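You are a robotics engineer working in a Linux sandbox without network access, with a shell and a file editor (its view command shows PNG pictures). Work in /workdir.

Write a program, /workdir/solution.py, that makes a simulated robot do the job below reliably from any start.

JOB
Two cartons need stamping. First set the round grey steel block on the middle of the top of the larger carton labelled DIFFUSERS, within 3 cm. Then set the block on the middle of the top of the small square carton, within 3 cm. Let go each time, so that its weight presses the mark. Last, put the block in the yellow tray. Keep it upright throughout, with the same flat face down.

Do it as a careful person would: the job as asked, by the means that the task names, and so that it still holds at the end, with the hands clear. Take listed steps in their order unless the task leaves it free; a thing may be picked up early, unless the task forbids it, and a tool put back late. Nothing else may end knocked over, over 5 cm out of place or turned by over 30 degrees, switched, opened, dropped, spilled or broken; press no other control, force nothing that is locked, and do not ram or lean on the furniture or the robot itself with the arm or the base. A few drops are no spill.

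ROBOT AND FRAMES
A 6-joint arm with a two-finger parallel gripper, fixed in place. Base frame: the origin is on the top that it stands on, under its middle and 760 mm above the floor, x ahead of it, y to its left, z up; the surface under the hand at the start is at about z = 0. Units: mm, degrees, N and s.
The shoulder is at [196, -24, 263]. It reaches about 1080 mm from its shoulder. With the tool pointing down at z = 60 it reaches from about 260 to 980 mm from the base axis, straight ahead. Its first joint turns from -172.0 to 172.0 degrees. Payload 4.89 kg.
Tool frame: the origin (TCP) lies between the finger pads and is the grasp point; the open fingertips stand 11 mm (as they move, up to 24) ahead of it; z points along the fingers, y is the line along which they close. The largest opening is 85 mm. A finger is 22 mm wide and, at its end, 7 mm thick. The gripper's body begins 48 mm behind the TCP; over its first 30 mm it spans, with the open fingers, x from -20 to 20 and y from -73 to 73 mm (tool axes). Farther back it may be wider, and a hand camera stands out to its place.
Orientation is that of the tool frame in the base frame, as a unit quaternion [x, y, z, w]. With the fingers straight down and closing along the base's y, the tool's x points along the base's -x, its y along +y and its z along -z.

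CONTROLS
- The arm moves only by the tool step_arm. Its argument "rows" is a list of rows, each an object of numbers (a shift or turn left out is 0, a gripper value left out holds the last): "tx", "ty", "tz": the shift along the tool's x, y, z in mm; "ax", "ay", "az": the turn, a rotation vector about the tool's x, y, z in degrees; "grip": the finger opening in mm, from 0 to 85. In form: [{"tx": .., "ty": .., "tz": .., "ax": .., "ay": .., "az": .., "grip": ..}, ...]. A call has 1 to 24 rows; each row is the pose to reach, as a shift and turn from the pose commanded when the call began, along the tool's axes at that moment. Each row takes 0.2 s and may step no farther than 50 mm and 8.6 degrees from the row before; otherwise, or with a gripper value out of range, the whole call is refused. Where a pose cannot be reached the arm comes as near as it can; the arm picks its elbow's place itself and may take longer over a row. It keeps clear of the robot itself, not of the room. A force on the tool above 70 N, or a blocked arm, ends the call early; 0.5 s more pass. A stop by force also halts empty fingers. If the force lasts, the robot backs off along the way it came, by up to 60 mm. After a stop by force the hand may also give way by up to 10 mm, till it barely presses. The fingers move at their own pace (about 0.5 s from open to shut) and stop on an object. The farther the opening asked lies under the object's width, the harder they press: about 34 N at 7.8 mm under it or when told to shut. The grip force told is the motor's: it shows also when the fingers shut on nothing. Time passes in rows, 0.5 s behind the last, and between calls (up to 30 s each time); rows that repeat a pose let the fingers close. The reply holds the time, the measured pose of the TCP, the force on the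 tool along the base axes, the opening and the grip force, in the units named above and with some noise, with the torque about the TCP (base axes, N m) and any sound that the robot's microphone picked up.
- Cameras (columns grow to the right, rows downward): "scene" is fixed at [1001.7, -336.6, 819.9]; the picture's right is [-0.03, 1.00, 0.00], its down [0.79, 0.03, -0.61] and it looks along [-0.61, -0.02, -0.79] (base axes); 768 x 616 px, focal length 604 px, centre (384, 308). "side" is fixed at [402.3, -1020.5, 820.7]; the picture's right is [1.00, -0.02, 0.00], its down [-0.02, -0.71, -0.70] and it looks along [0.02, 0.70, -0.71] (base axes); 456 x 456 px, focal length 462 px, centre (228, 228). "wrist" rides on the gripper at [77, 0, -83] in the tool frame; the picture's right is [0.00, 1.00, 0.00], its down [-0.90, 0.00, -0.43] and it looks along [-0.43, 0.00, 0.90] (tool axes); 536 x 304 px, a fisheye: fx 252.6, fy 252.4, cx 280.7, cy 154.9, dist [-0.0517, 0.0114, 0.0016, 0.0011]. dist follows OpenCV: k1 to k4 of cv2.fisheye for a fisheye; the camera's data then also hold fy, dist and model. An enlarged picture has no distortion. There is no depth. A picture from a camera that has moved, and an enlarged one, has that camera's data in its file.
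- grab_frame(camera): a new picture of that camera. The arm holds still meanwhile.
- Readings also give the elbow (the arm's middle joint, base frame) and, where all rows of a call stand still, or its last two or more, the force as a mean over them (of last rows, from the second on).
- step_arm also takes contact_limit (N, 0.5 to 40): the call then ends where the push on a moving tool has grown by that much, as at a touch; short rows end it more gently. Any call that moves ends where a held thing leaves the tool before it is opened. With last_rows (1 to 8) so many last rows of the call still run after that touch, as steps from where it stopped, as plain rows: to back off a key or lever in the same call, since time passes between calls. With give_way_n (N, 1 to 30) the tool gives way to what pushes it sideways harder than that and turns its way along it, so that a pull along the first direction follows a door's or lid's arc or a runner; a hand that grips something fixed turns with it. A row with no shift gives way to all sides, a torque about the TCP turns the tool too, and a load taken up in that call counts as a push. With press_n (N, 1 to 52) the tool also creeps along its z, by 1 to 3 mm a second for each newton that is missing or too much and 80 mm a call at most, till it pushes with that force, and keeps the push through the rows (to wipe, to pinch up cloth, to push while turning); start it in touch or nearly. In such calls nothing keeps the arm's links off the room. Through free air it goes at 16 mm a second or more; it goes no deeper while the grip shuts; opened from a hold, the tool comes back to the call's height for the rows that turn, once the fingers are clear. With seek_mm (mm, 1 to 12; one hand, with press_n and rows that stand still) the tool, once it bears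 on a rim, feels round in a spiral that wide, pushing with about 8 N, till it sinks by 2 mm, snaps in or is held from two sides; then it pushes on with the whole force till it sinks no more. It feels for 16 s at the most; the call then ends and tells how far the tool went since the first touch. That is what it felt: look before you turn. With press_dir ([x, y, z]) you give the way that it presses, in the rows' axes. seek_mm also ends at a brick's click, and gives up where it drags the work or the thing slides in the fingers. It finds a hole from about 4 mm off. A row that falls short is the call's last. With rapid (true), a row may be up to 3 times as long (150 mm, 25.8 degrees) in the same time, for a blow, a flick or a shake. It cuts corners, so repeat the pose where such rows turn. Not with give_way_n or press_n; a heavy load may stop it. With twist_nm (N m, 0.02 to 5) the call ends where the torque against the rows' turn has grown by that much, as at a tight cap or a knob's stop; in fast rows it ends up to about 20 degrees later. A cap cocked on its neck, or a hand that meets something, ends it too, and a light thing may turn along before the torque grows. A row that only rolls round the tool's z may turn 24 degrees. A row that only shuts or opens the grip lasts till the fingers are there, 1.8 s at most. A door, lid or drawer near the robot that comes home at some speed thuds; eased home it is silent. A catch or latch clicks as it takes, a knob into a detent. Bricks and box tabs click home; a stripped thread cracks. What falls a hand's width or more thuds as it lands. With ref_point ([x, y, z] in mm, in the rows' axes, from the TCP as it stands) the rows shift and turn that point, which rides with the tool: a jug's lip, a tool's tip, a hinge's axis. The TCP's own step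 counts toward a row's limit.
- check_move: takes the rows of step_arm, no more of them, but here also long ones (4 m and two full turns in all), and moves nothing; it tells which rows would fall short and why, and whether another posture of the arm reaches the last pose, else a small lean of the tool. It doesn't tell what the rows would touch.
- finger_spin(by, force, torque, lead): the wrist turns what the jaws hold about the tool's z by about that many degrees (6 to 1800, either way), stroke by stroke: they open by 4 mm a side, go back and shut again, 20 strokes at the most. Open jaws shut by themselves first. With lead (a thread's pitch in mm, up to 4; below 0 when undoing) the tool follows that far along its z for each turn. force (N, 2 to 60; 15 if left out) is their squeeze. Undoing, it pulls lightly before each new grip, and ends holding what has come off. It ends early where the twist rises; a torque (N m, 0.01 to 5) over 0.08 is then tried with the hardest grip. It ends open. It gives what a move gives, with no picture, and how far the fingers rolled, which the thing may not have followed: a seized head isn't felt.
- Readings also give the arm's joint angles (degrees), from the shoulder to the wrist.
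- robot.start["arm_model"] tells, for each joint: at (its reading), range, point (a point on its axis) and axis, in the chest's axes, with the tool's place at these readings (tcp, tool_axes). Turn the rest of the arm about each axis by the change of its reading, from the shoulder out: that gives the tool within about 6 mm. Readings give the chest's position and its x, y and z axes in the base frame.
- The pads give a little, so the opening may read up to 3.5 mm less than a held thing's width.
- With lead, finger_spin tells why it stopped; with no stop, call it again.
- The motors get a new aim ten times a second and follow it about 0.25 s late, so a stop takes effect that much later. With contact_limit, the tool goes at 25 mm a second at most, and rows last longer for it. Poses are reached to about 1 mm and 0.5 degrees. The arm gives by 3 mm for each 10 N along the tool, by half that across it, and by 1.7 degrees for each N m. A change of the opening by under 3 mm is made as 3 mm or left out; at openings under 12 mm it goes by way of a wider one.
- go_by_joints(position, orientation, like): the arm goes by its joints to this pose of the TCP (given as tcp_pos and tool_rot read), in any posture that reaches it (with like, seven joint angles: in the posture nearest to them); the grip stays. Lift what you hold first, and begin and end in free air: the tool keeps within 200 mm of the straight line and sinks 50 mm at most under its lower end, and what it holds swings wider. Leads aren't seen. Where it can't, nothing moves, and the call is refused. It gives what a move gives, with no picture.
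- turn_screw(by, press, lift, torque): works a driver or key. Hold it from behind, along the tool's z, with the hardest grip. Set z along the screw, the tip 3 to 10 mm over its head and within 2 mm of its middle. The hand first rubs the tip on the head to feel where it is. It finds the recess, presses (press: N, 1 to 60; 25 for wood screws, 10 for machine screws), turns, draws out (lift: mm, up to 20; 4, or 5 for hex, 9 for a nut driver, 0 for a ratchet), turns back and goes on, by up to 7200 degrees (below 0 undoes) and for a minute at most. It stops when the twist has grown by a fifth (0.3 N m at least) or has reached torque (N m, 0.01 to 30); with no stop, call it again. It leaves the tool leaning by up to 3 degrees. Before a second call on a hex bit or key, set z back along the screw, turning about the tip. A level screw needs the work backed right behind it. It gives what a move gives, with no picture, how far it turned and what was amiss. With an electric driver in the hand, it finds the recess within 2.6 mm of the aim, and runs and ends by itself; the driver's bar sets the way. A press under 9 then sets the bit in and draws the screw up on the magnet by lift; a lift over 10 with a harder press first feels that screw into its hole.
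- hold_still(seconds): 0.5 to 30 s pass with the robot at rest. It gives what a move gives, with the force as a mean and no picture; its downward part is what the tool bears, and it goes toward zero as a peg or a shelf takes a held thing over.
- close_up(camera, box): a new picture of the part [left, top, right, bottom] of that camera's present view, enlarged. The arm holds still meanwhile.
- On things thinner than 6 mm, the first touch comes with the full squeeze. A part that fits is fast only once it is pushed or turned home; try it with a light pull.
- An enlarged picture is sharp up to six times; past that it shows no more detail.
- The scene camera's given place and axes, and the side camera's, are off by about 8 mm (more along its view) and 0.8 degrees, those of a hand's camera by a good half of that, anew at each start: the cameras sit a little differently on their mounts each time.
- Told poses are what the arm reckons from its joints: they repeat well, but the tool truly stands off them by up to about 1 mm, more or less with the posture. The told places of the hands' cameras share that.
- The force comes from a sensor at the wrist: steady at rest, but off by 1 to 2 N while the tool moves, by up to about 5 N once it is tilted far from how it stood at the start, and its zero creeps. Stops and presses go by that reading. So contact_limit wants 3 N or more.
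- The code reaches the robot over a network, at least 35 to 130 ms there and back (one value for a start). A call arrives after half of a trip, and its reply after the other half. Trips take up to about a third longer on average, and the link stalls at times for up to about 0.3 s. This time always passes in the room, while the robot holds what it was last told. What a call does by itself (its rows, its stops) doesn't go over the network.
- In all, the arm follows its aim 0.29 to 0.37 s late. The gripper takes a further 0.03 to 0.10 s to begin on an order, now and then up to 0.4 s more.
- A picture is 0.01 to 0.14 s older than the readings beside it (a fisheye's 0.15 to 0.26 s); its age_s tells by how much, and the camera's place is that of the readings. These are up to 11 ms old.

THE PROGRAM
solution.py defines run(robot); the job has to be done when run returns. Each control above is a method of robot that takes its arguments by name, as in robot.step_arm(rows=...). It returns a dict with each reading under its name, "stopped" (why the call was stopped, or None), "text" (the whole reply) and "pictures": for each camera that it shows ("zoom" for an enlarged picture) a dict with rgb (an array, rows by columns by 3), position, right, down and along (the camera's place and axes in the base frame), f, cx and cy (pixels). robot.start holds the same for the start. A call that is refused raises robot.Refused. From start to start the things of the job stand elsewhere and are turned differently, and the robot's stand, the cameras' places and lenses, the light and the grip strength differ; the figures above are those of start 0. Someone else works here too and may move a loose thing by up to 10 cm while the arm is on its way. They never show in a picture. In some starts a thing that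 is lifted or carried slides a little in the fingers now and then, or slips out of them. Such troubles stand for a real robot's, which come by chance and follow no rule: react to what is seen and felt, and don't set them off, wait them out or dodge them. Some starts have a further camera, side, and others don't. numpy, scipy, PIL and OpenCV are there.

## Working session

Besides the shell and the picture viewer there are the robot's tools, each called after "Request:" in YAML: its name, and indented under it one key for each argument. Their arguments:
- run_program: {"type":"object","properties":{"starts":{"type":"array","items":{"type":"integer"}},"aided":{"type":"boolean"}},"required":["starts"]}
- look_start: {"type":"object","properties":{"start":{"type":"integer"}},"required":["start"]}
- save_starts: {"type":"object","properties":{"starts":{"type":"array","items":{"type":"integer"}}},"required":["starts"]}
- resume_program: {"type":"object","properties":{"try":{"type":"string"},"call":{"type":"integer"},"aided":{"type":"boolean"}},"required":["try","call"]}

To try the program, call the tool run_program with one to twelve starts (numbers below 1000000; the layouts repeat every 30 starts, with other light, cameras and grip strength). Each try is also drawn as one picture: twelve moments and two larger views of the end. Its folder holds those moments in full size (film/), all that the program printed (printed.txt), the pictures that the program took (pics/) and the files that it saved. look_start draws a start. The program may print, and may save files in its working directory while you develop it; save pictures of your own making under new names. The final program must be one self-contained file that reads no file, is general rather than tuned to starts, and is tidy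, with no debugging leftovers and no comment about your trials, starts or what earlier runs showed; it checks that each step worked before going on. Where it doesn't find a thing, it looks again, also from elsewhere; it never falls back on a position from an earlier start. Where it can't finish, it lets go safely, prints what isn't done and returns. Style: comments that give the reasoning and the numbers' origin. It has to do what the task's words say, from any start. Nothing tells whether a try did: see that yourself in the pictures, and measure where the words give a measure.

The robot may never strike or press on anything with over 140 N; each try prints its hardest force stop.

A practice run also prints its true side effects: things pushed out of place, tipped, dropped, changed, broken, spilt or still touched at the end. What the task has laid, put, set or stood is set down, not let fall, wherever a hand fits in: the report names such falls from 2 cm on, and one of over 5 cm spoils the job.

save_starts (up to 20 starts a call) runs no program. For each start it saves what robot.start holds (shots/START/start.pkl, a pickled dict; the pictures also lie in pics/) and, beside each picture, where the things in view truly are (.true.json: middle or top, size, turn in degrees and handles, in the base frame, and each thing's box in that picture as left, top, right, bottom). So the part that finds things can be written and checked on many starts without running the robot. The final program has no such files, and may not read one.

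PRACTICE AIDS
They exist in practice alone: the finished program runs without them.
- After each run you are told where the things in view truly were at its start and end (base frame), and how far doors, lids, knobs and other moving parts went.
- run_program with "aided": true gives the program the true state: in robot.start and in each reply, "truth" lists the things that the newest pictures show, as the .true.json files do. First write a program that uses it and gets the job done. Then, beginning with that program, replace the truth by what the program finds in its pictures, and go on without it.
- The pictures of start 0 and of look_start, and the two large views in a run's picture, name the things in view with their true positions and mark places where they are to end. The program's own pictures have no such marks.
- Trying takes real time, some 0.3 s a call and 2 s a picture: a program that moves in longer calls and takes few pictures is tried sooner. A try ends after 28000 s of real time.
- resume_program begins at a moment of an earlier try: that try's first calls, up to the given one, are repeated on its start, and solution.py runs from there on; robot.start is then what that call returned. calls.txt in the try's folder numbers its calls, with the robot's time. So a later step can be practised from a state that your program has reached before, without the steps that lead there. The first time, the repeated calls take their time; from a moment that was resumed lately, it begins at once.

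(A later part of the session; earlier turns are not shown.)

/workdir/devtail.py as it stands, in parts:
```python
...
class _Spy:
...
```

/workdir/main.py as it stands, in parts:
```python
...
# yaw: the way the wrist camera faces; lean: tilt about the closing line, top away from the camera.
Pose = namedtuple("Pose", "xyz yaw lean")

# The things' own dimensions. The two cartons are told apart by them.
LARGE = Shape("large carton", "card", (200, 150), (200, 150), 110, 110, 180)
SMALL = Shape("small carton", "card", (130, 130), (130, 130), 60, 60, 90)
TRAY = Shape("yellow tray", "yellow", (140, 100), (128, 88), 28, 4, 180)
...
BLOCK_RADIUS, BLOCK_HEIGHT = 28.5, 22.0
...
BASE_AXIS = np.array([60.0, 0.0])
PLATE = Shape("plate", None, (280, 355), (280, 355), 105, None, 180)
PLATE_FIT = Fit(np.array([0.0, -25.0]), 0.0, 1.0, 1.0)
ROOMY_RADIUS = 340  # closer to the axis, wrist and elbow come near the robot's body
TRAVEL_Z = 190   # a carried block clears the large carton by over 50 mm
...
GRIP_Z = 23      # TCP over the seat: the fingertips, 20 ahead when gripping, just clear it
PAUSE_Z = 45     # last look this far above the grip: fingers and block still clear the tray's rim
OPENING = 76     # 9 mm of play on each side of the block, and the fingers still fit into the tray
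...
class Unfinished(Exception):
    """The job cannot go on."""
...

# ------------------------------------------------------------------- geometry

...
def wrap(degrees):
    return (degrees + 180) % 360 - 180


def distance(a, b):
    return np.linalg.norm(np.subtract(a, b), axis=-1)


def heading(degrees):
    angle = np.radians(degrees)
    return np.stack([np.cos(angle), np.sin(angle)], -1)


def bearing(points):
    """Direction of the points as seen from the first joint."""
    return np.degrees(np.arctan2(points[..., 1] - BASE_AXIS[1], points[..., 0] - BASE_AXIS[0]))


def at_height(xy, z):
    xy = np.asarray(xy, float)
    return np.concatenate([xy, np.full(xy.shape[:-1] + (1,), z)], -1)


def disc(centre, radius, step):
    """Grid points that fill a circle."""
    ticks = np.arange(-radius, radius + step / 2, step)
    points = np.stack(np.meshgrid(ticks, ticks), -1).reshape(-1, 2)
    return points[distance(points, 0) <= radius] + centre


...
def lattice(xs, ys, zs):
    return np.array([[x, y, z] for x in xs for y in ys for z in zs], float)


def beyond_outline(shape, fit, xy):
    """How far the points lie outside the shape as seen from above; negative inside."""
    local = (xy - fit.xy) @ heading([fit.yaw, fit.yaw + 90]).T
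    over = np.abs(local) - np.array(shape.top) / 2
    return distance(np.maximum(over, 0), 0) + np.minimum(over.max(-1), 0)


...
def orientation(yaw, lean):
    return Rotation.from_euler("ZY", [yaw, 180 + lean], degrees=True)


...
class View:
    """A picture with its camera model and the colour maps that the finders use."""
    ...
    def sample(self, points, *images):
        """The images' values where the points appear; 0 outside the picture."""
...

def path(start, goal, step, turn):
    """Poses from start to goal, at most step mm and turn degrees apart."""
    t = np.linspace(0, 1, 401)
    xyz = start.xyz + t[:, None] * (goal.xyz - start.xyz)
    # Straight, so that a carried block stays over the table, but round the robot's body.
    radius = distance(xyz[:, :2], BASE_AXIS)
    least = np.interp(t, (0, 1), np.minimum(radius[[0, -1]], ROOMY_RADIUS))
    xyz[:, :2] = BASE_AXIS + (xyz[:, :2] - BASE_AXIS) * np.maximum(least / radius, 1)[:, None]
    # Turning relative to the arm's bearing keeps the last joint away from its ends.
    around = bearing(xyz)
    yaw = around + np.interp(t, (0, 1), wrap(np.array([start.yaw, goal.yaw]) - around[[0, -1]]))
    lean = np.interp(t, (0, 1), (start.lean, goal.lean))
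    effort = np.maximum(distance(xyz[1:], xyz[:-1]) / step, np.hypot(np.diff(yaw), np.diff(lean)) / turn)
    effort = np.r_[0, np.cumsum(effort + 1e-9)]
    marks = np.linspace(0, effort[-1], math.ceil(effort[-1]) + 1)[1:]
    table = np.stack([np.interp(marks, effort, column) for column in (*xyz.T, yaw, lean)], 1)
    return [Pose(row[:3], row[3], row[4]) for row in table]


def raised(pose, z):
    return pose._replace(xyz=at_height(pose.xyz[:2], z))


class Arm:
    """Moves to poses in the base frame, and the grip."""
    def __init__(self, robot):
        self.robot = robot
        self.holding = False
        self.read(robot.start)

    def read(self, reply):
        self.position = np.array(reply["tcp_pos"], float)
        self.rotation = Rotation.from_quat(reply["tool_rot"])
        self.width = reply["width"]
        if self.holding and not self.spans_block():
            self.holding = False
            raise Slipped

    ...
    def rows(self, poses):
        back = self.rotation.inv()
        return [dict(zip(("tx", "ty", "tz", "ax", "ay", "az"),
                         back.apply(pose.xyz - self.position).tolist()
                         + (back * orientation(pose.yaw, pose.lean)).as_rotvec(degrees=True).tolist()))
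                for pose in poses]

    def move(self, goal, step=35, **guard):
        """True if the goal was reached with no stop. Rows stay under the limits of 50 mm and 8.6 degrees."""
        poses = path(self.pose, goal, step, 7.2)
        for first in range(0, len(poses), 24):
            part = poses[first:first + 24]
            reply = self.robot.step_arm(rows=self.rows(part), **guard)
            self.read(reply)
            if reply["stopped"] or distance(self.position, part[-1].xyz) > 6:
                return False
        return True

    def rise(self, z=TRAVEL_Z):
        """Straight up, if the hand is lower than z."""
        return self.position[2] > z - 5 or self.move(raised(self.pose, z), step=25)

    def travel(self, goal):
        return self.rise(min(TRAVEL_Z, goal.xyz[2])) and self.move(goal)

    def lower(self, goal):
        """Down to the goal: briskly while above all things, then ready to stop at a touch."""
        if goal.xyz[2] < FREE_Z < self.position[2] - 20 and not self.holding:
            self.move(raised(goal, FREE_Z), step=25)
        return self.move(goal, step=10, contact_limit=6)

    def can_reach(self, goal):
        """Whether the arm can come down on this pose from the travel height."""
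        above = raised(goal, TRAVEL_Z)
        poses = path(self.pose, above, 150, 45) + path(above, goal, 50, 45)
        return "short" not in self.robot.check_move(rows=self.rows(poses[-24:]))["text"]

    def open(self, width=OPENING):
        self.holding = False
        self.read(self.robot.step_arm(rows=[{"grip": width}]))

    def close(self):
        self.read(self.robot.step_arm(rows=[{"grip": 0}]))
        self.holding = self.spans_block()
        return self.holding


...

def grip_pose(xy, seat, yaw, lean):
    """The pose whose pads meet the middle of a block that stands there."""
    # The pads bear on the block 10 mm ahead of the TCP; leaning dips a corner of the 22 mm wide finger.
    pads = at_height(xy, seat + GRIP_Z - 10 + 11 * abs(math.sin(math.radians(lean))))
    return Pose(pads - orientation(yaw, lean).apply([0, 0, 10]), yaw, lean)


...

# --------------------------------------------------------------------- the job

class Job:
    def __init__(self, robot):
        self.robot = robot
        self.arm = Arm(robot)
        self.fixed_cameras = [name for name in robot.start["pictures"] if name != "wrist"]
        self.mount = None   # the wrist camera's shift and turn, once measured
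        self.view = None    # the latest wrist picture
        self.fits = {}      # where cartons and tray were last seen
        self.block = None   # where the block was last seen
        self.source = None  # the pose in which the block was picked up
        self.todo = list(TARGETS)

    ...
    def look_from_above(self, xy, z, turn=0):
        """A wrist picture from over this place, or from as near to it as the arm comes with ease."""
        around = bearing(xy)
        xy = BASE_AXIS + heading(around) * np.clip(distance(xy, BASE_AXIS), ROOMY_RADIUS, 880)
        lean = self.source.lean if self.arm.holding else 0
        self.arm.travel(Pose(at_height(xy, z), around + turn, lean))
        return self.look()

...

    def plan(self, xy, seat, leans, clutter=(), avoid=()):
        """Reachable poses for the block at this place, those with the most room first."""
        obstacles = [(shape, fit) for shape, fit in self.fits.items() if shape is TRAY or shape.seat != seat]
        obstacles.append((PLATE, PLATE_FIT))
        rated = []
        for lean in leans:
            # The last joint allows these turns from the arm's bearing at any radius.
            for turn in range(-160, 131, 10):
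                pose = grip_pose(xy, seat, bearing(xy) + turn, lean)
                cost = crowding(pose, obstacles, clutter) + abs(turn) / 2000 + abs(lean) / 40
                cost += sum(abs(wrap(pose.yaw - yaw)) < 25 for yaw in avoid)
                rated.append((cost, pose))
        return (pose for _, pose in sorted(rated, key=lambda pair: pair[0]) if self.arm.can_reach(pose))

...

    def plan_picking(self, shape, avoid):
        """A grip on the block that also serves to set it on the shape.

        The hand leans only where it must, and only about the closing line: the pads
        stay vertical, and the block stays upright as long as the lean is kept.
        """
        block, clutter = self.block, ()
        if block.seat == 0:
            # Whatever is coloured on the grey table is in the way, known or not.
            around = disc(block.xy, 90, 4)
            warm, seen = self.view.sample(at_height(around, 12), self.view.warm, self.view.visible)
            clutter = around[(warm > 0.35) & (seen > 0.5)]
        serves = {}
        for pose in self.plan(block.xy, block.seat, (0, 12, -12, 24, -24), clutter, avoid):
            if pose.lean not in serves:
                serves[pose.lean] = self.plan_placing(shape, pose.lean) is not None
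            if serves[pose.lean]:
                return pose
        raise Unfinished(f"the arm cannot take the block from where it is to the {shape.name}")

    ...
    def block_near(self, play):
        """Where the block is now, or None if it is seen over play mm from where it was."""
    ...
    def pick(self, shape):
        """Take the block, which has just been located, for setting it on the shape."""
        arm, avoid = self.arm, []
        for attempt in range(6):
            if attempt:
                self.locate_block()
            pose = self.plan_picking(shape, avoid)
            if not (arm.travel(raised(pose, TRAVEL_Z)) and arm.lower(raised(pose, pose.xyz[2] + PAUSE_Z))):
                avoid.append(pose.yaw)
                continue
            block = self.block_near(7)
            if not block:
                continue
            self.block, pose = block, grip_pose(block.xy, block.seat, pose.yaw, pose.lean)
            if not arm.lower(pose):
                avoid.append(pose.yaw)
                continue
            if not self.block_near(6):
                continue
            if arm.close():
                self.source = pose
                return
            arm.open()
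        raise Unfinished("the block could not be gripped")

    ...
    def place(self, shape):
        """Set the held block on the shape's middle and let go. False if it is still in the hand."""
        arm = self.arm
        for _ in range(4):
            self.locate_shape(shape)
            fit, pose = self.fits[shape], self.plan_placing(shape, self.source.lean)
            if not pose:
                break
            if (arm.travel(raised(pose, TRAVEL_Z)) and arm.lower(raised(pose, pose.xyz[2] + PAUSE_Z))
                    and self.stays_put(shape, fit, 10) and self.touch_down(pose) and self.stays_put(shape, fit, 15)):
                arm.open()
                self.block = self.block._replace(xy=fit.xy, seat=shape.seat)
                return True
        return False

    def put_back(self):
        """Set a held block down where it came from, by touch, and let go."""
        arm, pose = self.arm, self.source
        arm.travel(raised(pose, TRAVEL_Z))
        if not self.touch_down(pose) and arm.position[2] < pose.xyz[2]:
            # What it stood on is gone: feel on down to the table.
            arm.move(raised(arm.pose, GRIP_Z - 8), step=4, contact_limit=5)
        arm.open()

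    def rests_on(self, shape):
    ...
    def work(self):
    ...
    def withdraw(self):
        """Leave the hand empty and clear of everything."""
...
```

```bash
cd /workdir && cp main.py main_v1.py && python3 - <<'EOF'
s=open('main.py').read()
def rep(a,b,n=1):
    global s
    assert s.count(a)==n,(a,s.count(a))
    s=s.replace(a,b)
def between(a,b,new):
    global s
    i=s.index(a); j=s.index(b,i); s=s[:i]+new+s[j:]

rep('''Pose = namedtuple("Pose", "xyz yaw lean")
''','''Pose = namedtuple("Pose", "xyz yaw lean")
# offset: the block's middle beside the pads' middle, the way the camera faces; opening: before and after.
Grip = namedtuple("Grip", "yaw lean offset opening")
''')
between('def path(start','def raised(','''def path(start, goal, step, turn, arc=False):
    """Poses from start to goal, at most step mm and turn degrees apart; straight, or round the first joint."""
    t = np.linspace(0, 1, 401)
    xyz = start.xyz + t[:, None] * (goal.xyz - start.xyz)
    around, radius = bearing(xyz), distance(xyz[:, :2], BASE_AXIS)
    if arc:
        around, radius = (np.interp(t, (0, 1), values[[0, -1]]) for values in (around, radius))
    # Even a straight way keeps off the robot's body.
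    radius = np.maximum(radius, np.interp(t, (0, 1), np.minimum(radius[[0, -1]], ROOMY_RADIUS)))
    xyz[:, :2] = BASE_AXIS + heading(around) * radius[:, None]
    # Turning relative to the arm's bearing keeps the last joint away from its ends.
    yaw = around + np.interp(t, (0, 1), wrap(np.array([start.yaw, goal.yaw]) - around[[0, -1]]))
    lean = np.interp(t, (0, 1), (start.lean, goal.lean))
    effort = np.maximum(distance(xyz[1:], xyz[:-1]) / step, np.hypot(np.diff(yaw), np.diff(lean)) / turn)
    effort = np.r_[0, np.cumsum(effort + 1e-9)]
    marks = np.linspace(0, effort[-1], math.ceil(effort[-1]) + 1)[1:]
    table = np.stack([np.interp(marks, effort, column) for column in (*xyz.T, yaw, lean)], 1)
    return [Pose(row[:3], row[3], row[4]) for row in table]


def swung(pose, towards):
    """The pose turned about the first joint till it has the other pose's bearing."""
    xy = BASE_AXIS + heading(bearing(towards.xyz)) * distance(pose.xyz[:2], BASE_AXIS)
    return Pose(at_height(xy, pose.xyz[2]), pose.yaw + bearing(towards.xyz) - bearing(pose.xyz), pose.lean)


''')
rep('''        poses = path(self.pose, goal, step, 7.2)
''','''        # A carried block goes straight, so that it stays over the table.
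        poses = path(self.pose, goal, step, 7.2, arc=not self.holding)
''')
between('    def travel(self, goal):','    def lower(self, goal):','''    def travel(self, goal):
        """Up, then across. Where the post beside the arm is in the way, it swings and reaches in turn."""
        if not self.rise(min(TRAVEL_Z, goal.xyz[2])):
            return False
        ways = [goal], [swung(self.pose, goal), goal], [swung(goal, self.pose), goal]
        # With no way free, the arm comes as near as it can.
        way = next((way for way in ways if self.can_follow(way)), ways[0])
        return all(self.move(stop) for stop in way)

''')
between('    def can_reach(self, goal):','    def open(self','''    def can_follow(self, stops):
        poses = [pose for start, goal in zip([self.pose] + stops, stops)
                 for pose in path(start, goal, 120, 40, arc=not self.holding)]
        return "short" not in self.robot.check_move(rows=self.rows(poses[-24:]))["text"]

    def can_reach(self, goal):
        """Whether the arm can come down on this pose from the travel height."""
        return self.can_follow([raised(goal, TRAVEL_Z), goal])

''')
between('def grip_pose(','# ------------------------------------------------------------------'+'--- the job','''def grip_pose(xy, seat, grip):
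    """The pose for this grip on a block that stands there."""
    # The pads bear on the block 10 mm ahead of the TCP; leaning dips a corner of the 22 mm wide finger.
    height = seat + GRIP_Z - 10 + 11 * abs(math.sin(math.radians(grip.lean)))
    pads = at_height(xy - grip.offset * heading(grip.yaw), height)
    return Pose(pads - orientation(grip.yaw, grip.lean).apply([0, 0, 10]), grip.yaw, grip.lean)


def hand_points(opening):
    """Low-hanging points of the hand in the tool frame."""
    # The fingertips count along their whole stroke, so that no wall gets pinched with the block.
    stroke = np.linspace(BLOCK_RADIUS, opening / 2 + 8, 4)
    return np.concatenate([
        lattice((-11, 0, 11), np.r_[-stroke, stroke], (18,)),
        lattice((-15, 15), (-opening / 2 - 35, -40, 40, opening / 2 + 35), (-28,)),  # finger links
        lattice((-58, -38, 38), (-22, 22), (-75,)),                                  # body
        lattice((60, 100), (-18, 18), (-72,)),                                       # camera
    ])


def crowding(points, obstacles, clutter):
    """0 if the points have 30 mm of room all round; 1 for each thing that they touch, and more for cutting in."""
    gaps = []
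    for shape, fit in obstacles:
        sideways = beyond_outline(shape, fit, points[:, :2])
        if shape is TRAY:
            # Only its sloping wall, the outer 8 mm, is in the way; to reach across it is worst.
            inside = beyond_outline(shape, fit, points[points[:, 2] < shape.height, :2]) < -4
            gaps.append(-10 if inside.any() and not inside.all() else 30)
            sideways = np.abs(sideways + 4) - 4
        gaps.append(np.maximum(sideways, points[:, 2] - shape.height).min())
    if len(clutter):
        sideways = distance(points[:, None, :2], clutter).min(1) - 3
        gaps.append(np.maximum(sideways, points[:, 2] - TRAY.height).min())
    return sum((max(30 - gap, 0) / 30) ** 3 for gap in gaps)


def awkwardness(grip):
    """On the scale of crowding: what must be gained in room to depart from the plain grip."""
    return abs(grip.lean) / 40 + abs(grip.offset) / 40 + (OPENING - grip.opening) / 40


# A block that has come to lie by a wall or in the tray's corner needs a narrower or an offset
# grip. At 12 mm of offset the pads' edges still hold it across its diameter.
GRIPS = [Grip(None, lean, offset, opening) for lean in (0, 12, -12, 24, -24)
         for offset, opening in ((0, OPENING), (0, 66), (12, 66), (-12, 66))]


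''')
rep('''        self.source = None  # the pose in which the block was picked up
''','''        self.grip = None    # how the block is held
        self.source = None  # the pose in which it was picked up
''')
rep("lean = self.source.lean if self.arm.holding else 0","lean = self.grip.lean if self.arm.holding else 0")
between('    def plan(self, xy','    def plan_picking(','''    def plan(self, xy, seat, grips, clutter=(), avoid=()):
        """These grips, turned every way that the arm reaches at this place; those with the most room first."""
        obstacles = [(shape, fit) for shape, fit in self.fits.items() if shape is TRAY or shape.seat != seat]
        obstacles.append((PLATE, PLATE_FIT))
        rated = []
        for grip in grips:
            hand = hand_points(grip.opening)
            # The last joint allows these turns from the arm's bearing at any radius.
            for turn in range(-160, 131, 10):
                grip = grip._replace(yaw=bearing(xy) + turn)
                points = grip_pose(xy, seat, grip).xyz + orientation(grip.yaw, grip.lean).apply(hand)
                cost = crowding(points, obstacles, clutter) + awkwardness(grip) + abs(turn) / 2000
                rated.append((cost + sum(abs(wrap(grip.yaw - yaw)) < 25 for yaw in avoid), grip))
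        return (grip for _, grip in sorted(rated) if self.arm.can_reach(grip_pose(xy, seat, grip)))

    def plan_placing(self, shape, grip):
        """The pose for setting the block on the shape; only the yaw can change while it is held."""
        xy = self.fits[shape].xy
        grip = next(self.plan(xy, shape.seat, [grip]), None)
        return grip and grip_pose(xy, shape.seat, grip)

''')
between('        serves = {}','        raise Unfinished(f"the arm cannot take','''        serves = {}
        for grip in self.plan(block.xy, block.seat, GRIPS, clutter, avoid):
            if grip[1:] not in serves:
                serves[grip[1:]] = self.plan_placing(shape, grip) is not None
            if serves[grip[1:]]:
                return grip
''')
between('            pose = self.plan_picking(shape, avoid)','        raise Unfinished("the block could not be gripped")','''            grip = self.plan_picking(shape, avoid)
            pose = grip_pose(self.block.xy, self.block.seat, grip)
            arm.open(grip.opening)
            if not (arm.travel(raised(pose, TRAVEL_Z)) and arm.lower(raised(pose, pose.xyz[2] + PAUSE_Z))):
                avoid.append(grip.yaw)
                continue
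            block = self.block_near(7)
            if not block:
                continue
            self.block, pose = block, grip_pose(block.xy, block.seat, grip)
            if not arm.lower(pose):
                avoid.append(grip.yaw)
                continue
            if not self.block_near(6):
                continue
            if arm.close():
                self.grip, self.source = grip, pose
                return
            arm.open(grip.opening)
            avoid.append(grip.yaw)
''')
rep("self.plan_placing(shape, self.source.lean)","self.plan_placing(shape, self.grip)")
rep('''            arm.move(raised(arm.pose, GRIP_Z - 8), step=4, contact_limit=5)
        arm.open()
''','''            arm.move(raised(arm.pose, GRIP_Z - 8), step=4, contact_limit=5)
        arm.open(self.grip.opening)
''')
rep('''        self.holding = False
        self.read(self.robot.step_arm(rows=[{"grip": width}]))
''','''        self.holding = False
        if abs(self.width - width) > 3:
            self.read(self.robot.step_arm(rows=[{"grip": width}]))
''')
open('main.py','w').write(s)
EOF
cat main.py devtail.py > solution.py; python3 -c "import solution"; sed -n 96,104p runs/007_start53/calls.txt; grep -n "t\['centre'\]\|b\['tilt'\]" devtail.py
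```

```text
96 107.6 s grab_frame
97 109.6 s step_arm
98 111.3 s step_arm
99 115.5 s step_arm
100 116.6 s step_arm
101 117.7 s step_arm
102 117.8 s grab_frame
103 118.5 s check_move
104 118.6 s check_move
14:            _tr('  ', s.n, name, rep['clock'], rep['tcp_pos'], 'F', rep['contact_force'], 'w', rep['width'], (rep['stopped'] or '')[:45], (b['centre'], b['tilt']) if b else '')
```

```bash
cd /workdir && cat > resume_tail.py <<'EOF'

def run(robot):
    pics = {}
    for c in ('scene', 'side'): pics.update(robot.grab_frame(camera=c)['pictures'])
    spy = _Spy(robot); spy.start = dict(robot.start, pictures=pics)
    job = Job(spy); job.todo = [TRAY]
    try: job.work()
    except Unfinished as e: print('stopped', e)
    finally: _pk.dump(spy.log, open('log.pkl', 'wb'))
    job.withdraw()
EOF
cat main.py devtail.py resume_tail.py > solution.py
```

```text
(no output)
```

Request:
resume_program:
  try: "007_start53"
  call: 101
  aided: true

```text
start 53: the program ran to its end; ended at 170 s after 52 calls; force stops 0; side effects: bench block was dropped, not set down; steel bench block was let fall 14 cm into its place; picture: runs/008_start53/film.png
truly, at the start (base frame, mm): steel bench block middle [216.0, 241.0, 11.0], turned -127.0 degrees; stock box middle [585.0, 369.0, 55.0], turned -124.0 degrees; small cardboard box middle [394.0, 596.0, 30.0], turned -63.0 degrees; yellow parts tray middle [363.0, 7.0, 14.0], turned -127.0 degrees; insulating tape roll middle [85.0, 411.0, 9.0], turned -135.0 degrees
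truly, at the end (base frame, mm): steel bench block middle [367.0, 12.0, 15.0], turned 115.0 degrees; stock box middle [586.0, 369.0, 55.0], turned -124.0 degrees; small cardboard box middle [394.0, 596.0, 30.0], turned -63.0 degrees; yellow parts tray middle [367.0, 10.0, 14.0], turned -127.0 degrees
The block was set down and let go: yellow tray.
```

```bash
cd /workdir && cut -c1-190 runs/008_start53/trace.txt | tail -48; cat runs/008_start53/printed.txt; ls runs/008_start53 runs/008_start53/film
```

```text
   0 start 117.7 [399.9, 16.2, 249.7] F [0.3, -1.0, 0.8] w 76.5  ([393.0, 21.0, 15.0], 0)
survey () -> None ([404.3, 20.9] 4 1.00 1.00)
   2 step_arm 120.4 [403.7, 20.3, 222.4] F [1.2, 0.3, 0.6] w 76.5  ([393.0, 21.0, 15.0], 0)
locate_block () -> None ([400.9, 27.3] 4 1.00 1.00) ERR [-8.3, 5.8]
   5 step_arm 122.0 [401.5, 27.1, 223.3] F [0.9, -0.5, 1.2] w 76.5  ([393.0, 21.0, 15.0], 0)
   8 step_arm 124.9 [401.1, 27.6, 264.2] F [0.5, -0.2, -0.1] w 76.5  ([393.0, 21.0, 15.0], 0)
   11 step_arm 126.8 [400.9, 26.8, 154.4] F [0.4, -0.5, 0.3] w 76.5  ([393.0, 21.0, 15.0], 0)
   14 step_arm 131.2 [401.3, 27.2, 154.0] F [1.0, -1.1, 0.2] w 76.5  ([393.0, 21.0, 15.0], 0)
   16 step_arm 132.5 [400.4, 27.9, 189.7] F [0.4, 0.0, -0.7] w 76.5  ([393.0, 21.0, 15.0], 0)
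   18 step_arm 133.9 [401.2, 27.2, 264.0] F [0.5, -0.9, -0.3] w 76.5  ([393.0, 21.0, 15.0], 0)
fit_mount 5 ([4.1, -3.9, -3.8] [0.1, 0.9, 0.1] 0.27)
calibrate () -> None ([4.1, -3.9, -3.8] [0.1, 0.9, 0.1])
   21 step_arm 136.8 [401.7, 27.0, 221.9] F [1.2, 0.3, 1.0] w 76.5  ([393.0, 21.0, 15.0], 0)
locate_block () -> None ([393.6, 22.4] 4 1.00 1.00) ERR [-0.7, 1.3]
plan_placing (yellow tray) -> ([358.9, 18.1, 27.0] -38.01 0) 
plan_picking (yellow tray) -> (3.84 0 12 66) 
   25 step_arm 138.7 [401.7, 27.0, 222.0] F [1.5, 0.2, 1.1] w 66.6  ([393.0, 21.0, 15.0], 0)
   27 step_arm 139.9 [381.2, 21.8, 190.4] F [1.0, 0.2, 1.1] w 66.6  ([393.0, 21.0, 15.0], 0)
   28 step_arm 141.0 [381.5, 21.8, 149.7] F [0.1, -0.2, 0.8] w 66.6  ([393.0, 21.0, 15.0], 0)
   29 step_arm 144.9 [382.2, 21.2, 72.4] F [0.4, -0.3, 1.2] w 66.6  ([393.0, 21.0, 15.0], 0)
block_near (7) -> ([393.6, 22.4] 4 1.00 1.00)  ERR [-0.7, 1.4]
   31 step_arm 147.7 [381.9, 21.9, 26.7] F [0.7, 0.2, 1.5] w 66.6  ([393.0, 21.0, 15.0], 0)
block_near (6) -> ([394.1, 21.2] 4 0.87 0.87)  ERR [-1.2, 0.1]
   33 step_arm 149.6 [382.2, 21.9, 26.9] F [3.0, -0.4, 2.1] w 56.0  ([393.0, 23.0, 15.0], 0)
   34 step_arm 151.8 [381.2, 21.1, 190.0] F [0.7, -1.3, -4.1] w 56.0  ([393.0, 22.0, 178.0], 0)
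   36 step_arm 152.8 [399.8, 10.5, 189.7] F [0.3, 0.1, -4.0] w 56.0  ([411.0, 11.0, 178.0], 1)
locate_shape (yellow tray) -> None ([367.3, 11.0] 53.18 0.79 0.80) ERR [0.3, 1.0]
plan_placing (yellow tray) -> ([357.8, 18.4, 27.0] -37.95 0) 
   40 step_arm 155.2 [358.1, 18.5, 189.4] F [0.7, -0.2, -4.2] w 55.7  ([367.0, 12.0, 172.0], 4)
   41 step_arm 160.6 [357.8, 18.5, 72.7] F [1.5, 0.5, -3.7] w 55.7  ([367.0, 11.0, 56.0], 3)
stays_put (yellow tray) -> True 
   43 step_arm 163.0 [358.5, 18.4, 36.7] F [1.5, -0.1, -3.7] w 55.7  ([367.0, 11.0, 20.0], 4)
   44 step_arm 164.5 [358.4, 18.6, 32.3] F [1.1, -0.1, -3.9] w 55.7 stopped in row 5: the force on the tool chang ([367.0, 12.0, 15.0], 0)
touch_down (([357.8, 18.4, 27.0] -37.95 0)) -> True 
stays_put (yellow tray) -> True 
   46 step_arm 165.8 [358.5, 18.6, 32.5] F [0.7, 0.1, 0.3] w 76.2  ([367.0, 12.0, 15.0], 0)
   47 step_arm 167.9 [358.4, 18.4, 189.5] F [-0.1, -0.9, 0.2] w 76.2  ([367.0, 12.0, 15.0], 0)
   49 step_arm 169.9 [400.5, 12.6, 221.9] F [0.3, -0.4, -0.3] w 76.2  ([367.0, 12.0, 15.0], 0)
locate_block () -> None ([368.4, 12.0] 4 1.00 1.00) ERR [-1.4, -0.0]
rests_on (yellow tray) -> True ([368.4, 12.0] 4 1.00 1.00) TRUE_OFF 2.00
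The block was set down and let go: yellow tray.
runs/008_start53:
calls.txt
film
film.png
log.pkl
pics
printed.txt
solution.py
trace.txt

runs/008_start53/film:
00_0s.png
01_12s.png
02_29s.png
03_42s.png
04_58s.png
05_71s.png
06_87s.png
07_100s.png
08_118s.png
09_132s.png
10_161s.png
11_170s.png
```

```bash
cd /workdir && cat > solution.py <<'EOF'
def run(robot):
    print(robot.start['text'])
    r = robot.hold_still(seconds=2)
    print(r['text'])
    r = robot.step_arm(rows=[{'grip': 76}])
EOF
```

```text
(no output)
```

Request:
resume_program:
  try: "007_start53"
  call: 99
  aided: true

```text
start 53: the program ran to its end; ended at 120 s after 2 calls; force stops 0; side effects: bench block was dropped, not set down; steel bench block was let fall 15 cm into its place; picture: runs/009_start53/film.png
truly, at the start (base frame, mm): steel bench block middle [216.0, 241.0, 11.0], turned -127.0 degrees; stock box middle [585.0, 369.0, 55.0], turned -124.0 degrees; small cardboard box middle [394.0, 596.0, 30.0], turned -63.0 degrees; yellow parts tray middle [363.0, 7.0, 14.0], turned -127.0 degrees; insulating tape roll middle [85.0, 411.0, 9.0], turned -135.0 degrees
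truly, at the end (base frame, mm): steel bench block middle [393.0, 21.0, 15.0], turned 159.0 degrees; stock box middle [586.0, 369.0, 55.0], turned -124.0 degrees; small cardboard box middle [394.0, 596.0, 30.0], turned -63.0 degrees; yellow parts tray middle [368.0, 9.0, 14.0], turned -127.0 degrees
clock: 115.5
tcp_pos: [397.1, 16.0, 190.6]
tool_rot: [-0.021, 1.0, -0.001, -0.001]
contact_force: [0.8, 0.2, 0.5]
ft_torque: [-0.03, 0.13, 0.01]
width: 47.4
finger_force: 0.4
joint angles: [-20.5, -13.1, 0.0, 141.6, 128.4, 90.2, -22.9]
elbow: [-28.0, 40.1, 677.1]
joints allow a turn about the tool's z of: [190.0, -150.0]
chest position: [-0.0, -0.0, 262.9]
chest axes: [[1.0, -0.0001, 0.0], [0.0001, 1.0, 0.0], [0.0, 0.0, 1.0]]
clock: 118.0
tcp_pos: [397.1, 15.9, 190.0]
tool_rot: [-0.021, 1.0, -0.002, -0.001]
contact_force: [1.0, -0.5, 0.8]
mean force: [0.82, -0.55, 0.77]
ft_torque: [0.07, 0.13, -0.01]
width: 0.0
finger_force: 25.4
joint angles: [-20.5, -13.0, 0.0, 141.7, 128.6, 90.2, -22.9]
elbow: [-26.8, 40.0, 677.1]
chest position: [-0.0, -0.0, 262.9]
chest axes: [[1.0, 0.0, 0.0], [0.0, 1.0, 0.0], [0.0, 0.0, 1.0]]
```

```bash
cd /workdir && cat main_v1.py > solution.py && cat >> solution.py <<'EOF'

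def run(robot):
    arm = Arm(robot); arm.holding = False
    def show(r):
        b = [t for t in r.get('truth', []) if 'block' in t['name']]
        print(r['clock'], r['tcp_pos'], r['width'], r['finger_force'], r['contact_force'], r['ft_torque'], r['stopped'], b and (np.round(np.subtract(b[0]['centre'], r['tcp_pos']), 1), b[0]['tilt']))
    show(robot.start)
    xy = np.array([397.0, 15.9])
    P = path(arm.pose, Pose(at_height(xy, 190), bearing(xy), 0), 35, 7.2)
    for i in range(0, len(P), 2):
        r = robot.step_arm(rows=arm.rows(P[i:i + 2])); arm.read(r); show(r)
    for i in range(4): show(robot.hold_still(seconds=0.5))
EOF
```

```text
(no output)
```

Request:
resume_program:
  try: "007_start53"
  call: 98
  aided: true

```text
start 53: the program ran to its end; ended at 126 s after 13 calls; force stops 0; side effects: bench block was dropped, not set down; steel bench block was let fall 14 cm into its place; picture: runs/010_start53/film.png
truly, at the start (base frame, mm): steel bench block middle [216.0, 241.0, 11.0], turned -127.0 degrees; stock box middle [585.0, 369.0, 55.0], turned -124.0 degrees; small cardboard box middle [394.0, 596.0, 30.0], turned -63.0 degrees; yellow parts tray middle [363.0, 7.0, 14.0], turned -127.0 degrees; insulating tape roll middle [85.0, 411.0, 9.0], turned -135.0 degrees
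truly, at the end (base frame, mm): steel bench block middle [380.0, 7.0, 15.0], turned 41.0 degrees; stock box middle [586.0, 369.0, 55.0], turned -124.0 degrees; small cardboard box middle [394.0, 596.0, 30.0], turned -63.0 degrees; yellow parts tray middle [365.0, 6.0, 14.0], turned -143.0 degrees
111.3 [393.5, 598.5, 189.4] 56.0 31.8 [1.4, 0.1, -3.3] [-0.02, 0.2, -0.02] None (array([ -0.5,  -0.5, -12.4]), 1)
112.5 [393.9, 529.8, 189.7] 55.7 30.6 [0.8, -0.2, -4.0] [0.01, 0.13, 0.01] None (array([  0.1,   0.2, -15.7]), 0)
113.6 [394.3, 461.1, 189.5] 55.7 31.5 [0.2, -0.2, -3.3] [0.02, 0.04, 0.0] None (array([ -0.3,  -0.1, -15.5]), 0)
114.7 [394.2, 393.6, 189.5] 55.7 30.9 [0.1, 0.2, -5.0] [-0.03, 0.02, 0.0] None (array([ -0.2,  -0.6, -15.5]), 0)
115.8 [395.5, 324.2, 190.1] 55.7 31.1 [0.9, 0.5, -4.2] [-0.08, 0.12, 0.0] None (array([ -0.5,  -0.2, -16.1]), 0)
117.0 [394.8, 255.9, 188.9] 55.7 31.5 [-0.1, 0.0, -4.0] [0.0, 0.01, -0.01] None (array([ -0.8,  -0.9, -15.9]), 0)
118.2 [395.8, 187.3, 189.5] 55.7 31.3 [1.4, 0.1, -4.0] [-0.03, 0.2, 0.0] None (array([ -0.8,  -0.3, -15.5]), 0)
119.3 [396.6, 118.1, 190.8] 55.0 29.7 [0.0, 0.1, -3.1] [-0.02, 0.01, 0.0] None (array([ -0.6,  -0.1, -22.8]), 1)
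120.5 [396.8, 50.6, 190.3] 55.0 29.5 [0.7, 0.5, -4.2] [-0.09, 0.11, 0.0] None (array([ -0.8,   0.4, -23.3]), 0)
121.7 [397.3, 15.8, 190.1] 0.0 25.8 [0.3, 0.1, 1.5] [-0.02, 0.07, 0.0] stopped in row 1: the held thing left the tool; the commanded pose is now the measured one (array([ -18.3,   -9.8, -175.1]), 0)
122.7 [397.3, 15.9, 190.3] 0.0 26.2 [0.4, 0.1, 1.3] [-0.02, 0.07, 0.0] None (array([ -17.3,   -8.9, -175.3]), 0)
123.8 [397.3, 15.9, 190.3] 0.0 25.9 [0.3, 0.0, 1.3] [-0.01, 0.06, 0.0] None (array([ -17.3,   -8.9, -175.3]), 0)
124.8 [397.3, 15.9, 190.3] 0.0 25.6 [0.5, 0.2, 1.3] [-0.03, 0.08, 0.0] None (array([ -17.3,   -8.9, -175.3]), 0)
125.9 [397.3, 15.9, 190.3] 0.0 25.8 [0.2, 0.2, 1.4] [-0.02, 0.04, 0.0] None (array([ -17.3,   -8.9, -175.3]), 0)
```

```bash
cd /workdir && cat > slides.py <<'EOF'
import re,glob,sys,numpy as np
for f in sorted(sum((glob.glob(f'runs/{p}*/trace.txt') for p in sys.argv[1:]),[])):
    out=[];cur=None;prev=None
    for l in open(f):
        m=re.match(r'\s+(\d+) step_arm ([\d.]+) \[(.*?)\] F \[(.*?)\] w ([\d.]+) (.*)\(\[(.*?)\], (\d+)\)',l)
        if not m: continue
        p=np.array(eval(m[3])); w=float(m[5]); b=np.array(eval(m[7]))
        if 52<w<60:
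            if cur is None: cur=[];d=0;z0=p[2]-b[2];last=0;w0=w
            else: d+=np.linalg.norm(p-prev)
            s=p[2]-b[2]-z0
            if s-last>1.9: cur.append(f'{s-last:.0f}mm@{d0:.0f}-{d:.0f}(w{w-w0:+.1f},t{m[8]})'); last=s
            d0=d
        elif cur is not None:
            d+=np.linalg.norm(p-prev)
            out.append(' '.join(cur)+(f' SLIP@{d0:.0f}-{d:.0f}' if w<52 else f' ok{d:.0f}')); cur=None
        prev=p
    print(f[5:-10],' | '.join(out))
EOF
python3 slides.py 006 007 008; ls runs/004_start1; head -c 1500 runs/004_start12/printed.txt
```

```text
006_start21  SLIP@167-274 |  ok661 |  SLIP@54-194 | 6mm@56-320(w-1.0,t1) ok424 |  SLIP@105-378 |  ok513
006_start26  SLIP@0-104 |  SLIP@0-123 | 2mm@166-377(w-0.4,t0) 4mm@377-417(w-0.7,t0) ok467 |  SLIP@57-423 | 5mm@167-278(w-0.3,t0) ok381 |  ok535
006_start6  ok713 |  ok503 |  ok660
007_start31  ok804 |  ok569 |  ok484
007_start36  ok716 |  ok505 |  ok663
007_start37  ok698 |  ok537 |  ok1069
007_start41  SLIP@0-112 |  SLIP@0-168 |  SLIP@0-107 |  ok634 | 8mm@55-398(w-1.0,t1) ok504 | 4mm@0-107(w-0.3,t0) 4mm@107-452(w-1.0,t0) ok610
007_start42  ok554 |  ok577 |  ok775
007_start45  ok854 |  ok439 |  ok581
007_start49  ok515 | 3mm@0-57(w-0.3,t0) SLIP@57-212 |  ok290 |  ok530
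007_start51 
007_start52  ok802 |  ok706 |  ok682
007_start53  ok663 |  SLIP@0-56 |  SLIP@0-56 | 4mm@55-349(w-0.3,t1) ok454 |  SLIP@106-688
007_start55  ok757 | 4mm@295-358(w-0.3,t0) 6mm@358-391(w-0.8,t0) ok391 |  SLIP@0-94 |  ok472
007_start56  SLIP@0-105 |  SLIP@0-99 |  ok451 |  ok577 |  SLIP@0-98 |  ok537
008_start53 6mm@185-227(w-0.3,t4) ok384
calls.txt
film
film.png
log.pkl
pics
printed.txt
solution.py
trace.txt
lost
lost
```

```bash
cd /workdir && cat main_v1.py > solution.py && cat >> solution.py <<'EOF'

def run(robot):
    arm = Arm(robot); arm.holding = False
    def show(r):
        b = [t for t in r.get('truth', []) if 'block' in t['name']]
        print(r['clock'], r['tcp_pos'], r['width'], r['finger_force'], r['contact_force'], r['stopped'], b and (np.round(np.subtract(b[0]['centre'], r['tcp_pos']), 1), b[0]['tilt']))
    show(robot.start)
    for y in (500, 400, 300, 250, 300, 350, 300, 280, 260, 240, 260, 280, 300, 330, 300):
        xy = np.array([395.0, y])
        r = robot.step_arm(rows=arm.rows(path(arm.pose, Pose(at_height(xy, 190), bearing(xy), 0), 35, 7.2))); arm.read(r); show(r)
        if r['width'] < 50: break
    show(robot.hold_still(seconds=1))
EOF
```

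```text
(no output)
```

Request:
resume_program:
  try: "007_start53"
  call: 98
  aided: true

```text
start 53: the program ran to its end; ended at 129 s after 16 calls; force stops 0; side effects: bench block is still touched; picture: runs/011_start53/film.png
truly, at the start (base frame, mm): steel bench block middle [216.0, 241.0, 11.0], turned -127.0 degrees; stock box middle [585.0, 369.0, 55.0], turned -124.0 degrees; small cardboard box middle [394.0, 596.0, 30.0], turned -63.0 degrees; yellow parts tray middle [363.0, 7.0, 14.0], turned -127.0 degrees; insulating tape roll middle [85.0, 411.0, 9.0], turned -135.0 degrees
truly, at the end (base frame, mm): steel bench block middle [395.0, 299.0, 168.0], turned -165.0 degrees; stock box middle [586.0, 369.0, 55.0], turned -124.0 degrees; small cardboard box middle [394.0, 596.0, 30.0], turned -63.0 degrees; yellow parts tray middle [363.0, 7.0, 14.0], turned -127.0 degrees; insulating tape roll middle [85.0, 411.0, 9.0], turned -135.0 degrees
111.3 [393.5, 598.5, 189.4] 55.7 31.1 [1.5, 0.2, -3.3] None (array([ -0.5,  -0.5, -15.4]), 0)
112.7 [394.1, 499.5, 190.0] 55.7 30.6 [0.4, 0.4, -3.6] None (array([ -0.1,  -0.5, -15. ]), 0)
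114.2 [395.2, 400.5, 189.5] 55.7 31.5 [1.8, 0.7, -3.9] None (array([ -0.2,  -0.5, -15.5]), 0)
115.5 [395.0, 300.4, 190.1] 55.7 30.9 [0.6, 0.4, -3.5] None (array([ -1. ,  -0.4, -15.1]), 0)
116.8 [395.5, 249.6, 190.4] 55.7 31.1 [0.3, -0.2, -4.0] None (array([ -0.5,  -0.6, -15.4]), 0)
117.9 [394.9, 300.2, 189.8] 55.7 31.5 [0.4, -1.8, -4.3] None (array([ -0.9,  -0.2, -15.8]), 0)
119.0 [394.0, 349.6, 190.0] 55.7 31.3 [0.0, -1.0, -3.2] None (array([  0. ,  -0.6, -15. ]), 0)
120.2 [395.7, 300.6, 190.2] 55.7 31.4 [0.5, -0.2, -4.0] None (array([ -0.7,  -0.6, -15.2]), 0)
121.1 [394.9, 280.0, 189.5] 55.7 31.3 [1.4, -0.2, -3.9] None (array([  0.1,   0. , -15.5]), 1)
122.0 [395.3, 259.3, 190.6] 55.0 29.5 [0.9, 0.4, -3.0] None (array([ -0.3,  -0.3, -21.6]), 0)
122.9 [394.9, 240.6, 189.5] 55.0 29.4 [1.2, 0.6, -4.4] None (array([ -0.9,  -0.6, -21.5]), 0)
123.9 [394.6, 259.6, 190.0] 55.0 28.7 [0.4, -1.0, -4.1] None (array([ -0.6,  -0.6, -22. ]), 0)
124.8 [394.7, 280.0, 189.6] 55.0 29.6 [0.7, -0.6, -4.2] None (array([ -0.7,  -1. , -21.6]), 0)
125.8 [396.0, 299.9, 191.0] 55.0 29.2 [0.7, -0.9, -3.8] None (array([ -1. ,  -0.9, -22. ]), 0)
126.8 [394.2, 330.1, 189.4] 55.0 29.7 [1.0, -0.3, -4.5] None (array([ -0.2,  -0.1, -21.4]), 0)
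127.8 [395.4, 299.9, 190.2] 55.0 29.4 [1.4, -0.6, -3.6] None (array([ -0.4,  -0.9, -22.2]), 1)
129.3 [395.3, 300.1, 190.3] 55.0 29.9 [1.1, -0.4, -3.7] None (array([ -0.3,  -1.1, -22.3]), 1)
```

```bash
cd /workdir && cat > t5.py <<'EOF'
from main import *
import pickle,glob
res=[]
for f in sorted(glob.glob('runs/00[678]*/log.pkl')):
    L=pickle.load(open(f,'rb')); ref=None
    for tag,r in L[1:]:
        if 'wrist' not in r['pictures']: continue
        st=r['state']; p=np.array(st['tcp_pos']); R=Rotation.from_quat(st['tool_rot']); b=[t for t in r['truth'] if 'block' in t['name']][0]
        c=np.array(b['centre']); v=View(r['pictures']['wrist'])
        fine=v.light-cv2.GaussianBlur(v.light,(0,0),8)
        if st['width']>62:
            if distance(p,c)<22:
                face=R.inv().apply(at_height(disc(p[:2],18,1),c[2]+11)-p); z0=p[2]-c[2]
                ref=v.sample(p+R.apply(face),fine)[0]
            continue
        if not 52<st['width']<60 or ref is None: continue
        sh=lattice([0],np.arange(-3,3.1,1),np.arange(-3,20,.5))
        P=p+R.apply(face)[None]+R.apply(sh)[:,None]
        s=v.sample(P,fine)[0]; cc=np.corrcoef(ref,s)[0,1:]; k=cc.argmax()
        other=cc[np.abs(sh[:,2]-sh[k,2])>5].max()
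        res.append((f[5:-8],tag,round(p[2]-c[2]-z0,1),sh[k,2],sh[k,1],round(cc[k],2),round(other,2)))
e=np.array([r[3]-r[2] for r in res]); print(len(res),np.percentile(e,[0,5,50,95,100]),np.percentile([r[5] for r in res],[0,5,50]),max(r[6] for r in res))
for r in sorted(res,key=lambda r:-abs(r[3]-r[2]))[:10]: print(*r)
for r in sorted(res,key=lambda r:r[5])[:5]: print(*r)
EOF
OMP_NUM_THREADS=1 python3 t5.py
```

```text
126 [-1.7 -0.8  0.   1.   1.4] [0.53   0.8325 0.94  ] 0.31
006_start6 32 0.2 -1.5 0.0 0.91 0.17
007_start45 58 0.6 2.0 0.0 0.97 0.27
007_start36 55 -0.8 0.5 0.0 0.98 0.16
007_start37 32 -0.2 -1.5 0.0 0.95 0.13
007_start37 35 0.2 -1.0 0.0 0.96 0.15
007_start45 55 -0.2 1.0 0.0 0.96 0.27
007_start42 32 0.1 -1.0 1.0 0.94 0.24
007_start45 51 0.4 1.5 0.0 0.98 0.28
007_start49 35 0.4 1.5 -1.0 0.95 0.07
007_start36 74 1.0 0.0 0.0 0.88 0.13
007_start56 67 1.4 1.0 0.0 0.53 0.23
007_start56 71 1.5 1.0 0.0 0.53 0.24
006_start21 162 -0.1 0.0 0.0 0.59 0.09
007_start31 28 -1.1 -1.5 0.0 0.7 0.27
007_start31 32 -0.8 -1.5 0.0 0.71 0.27
```

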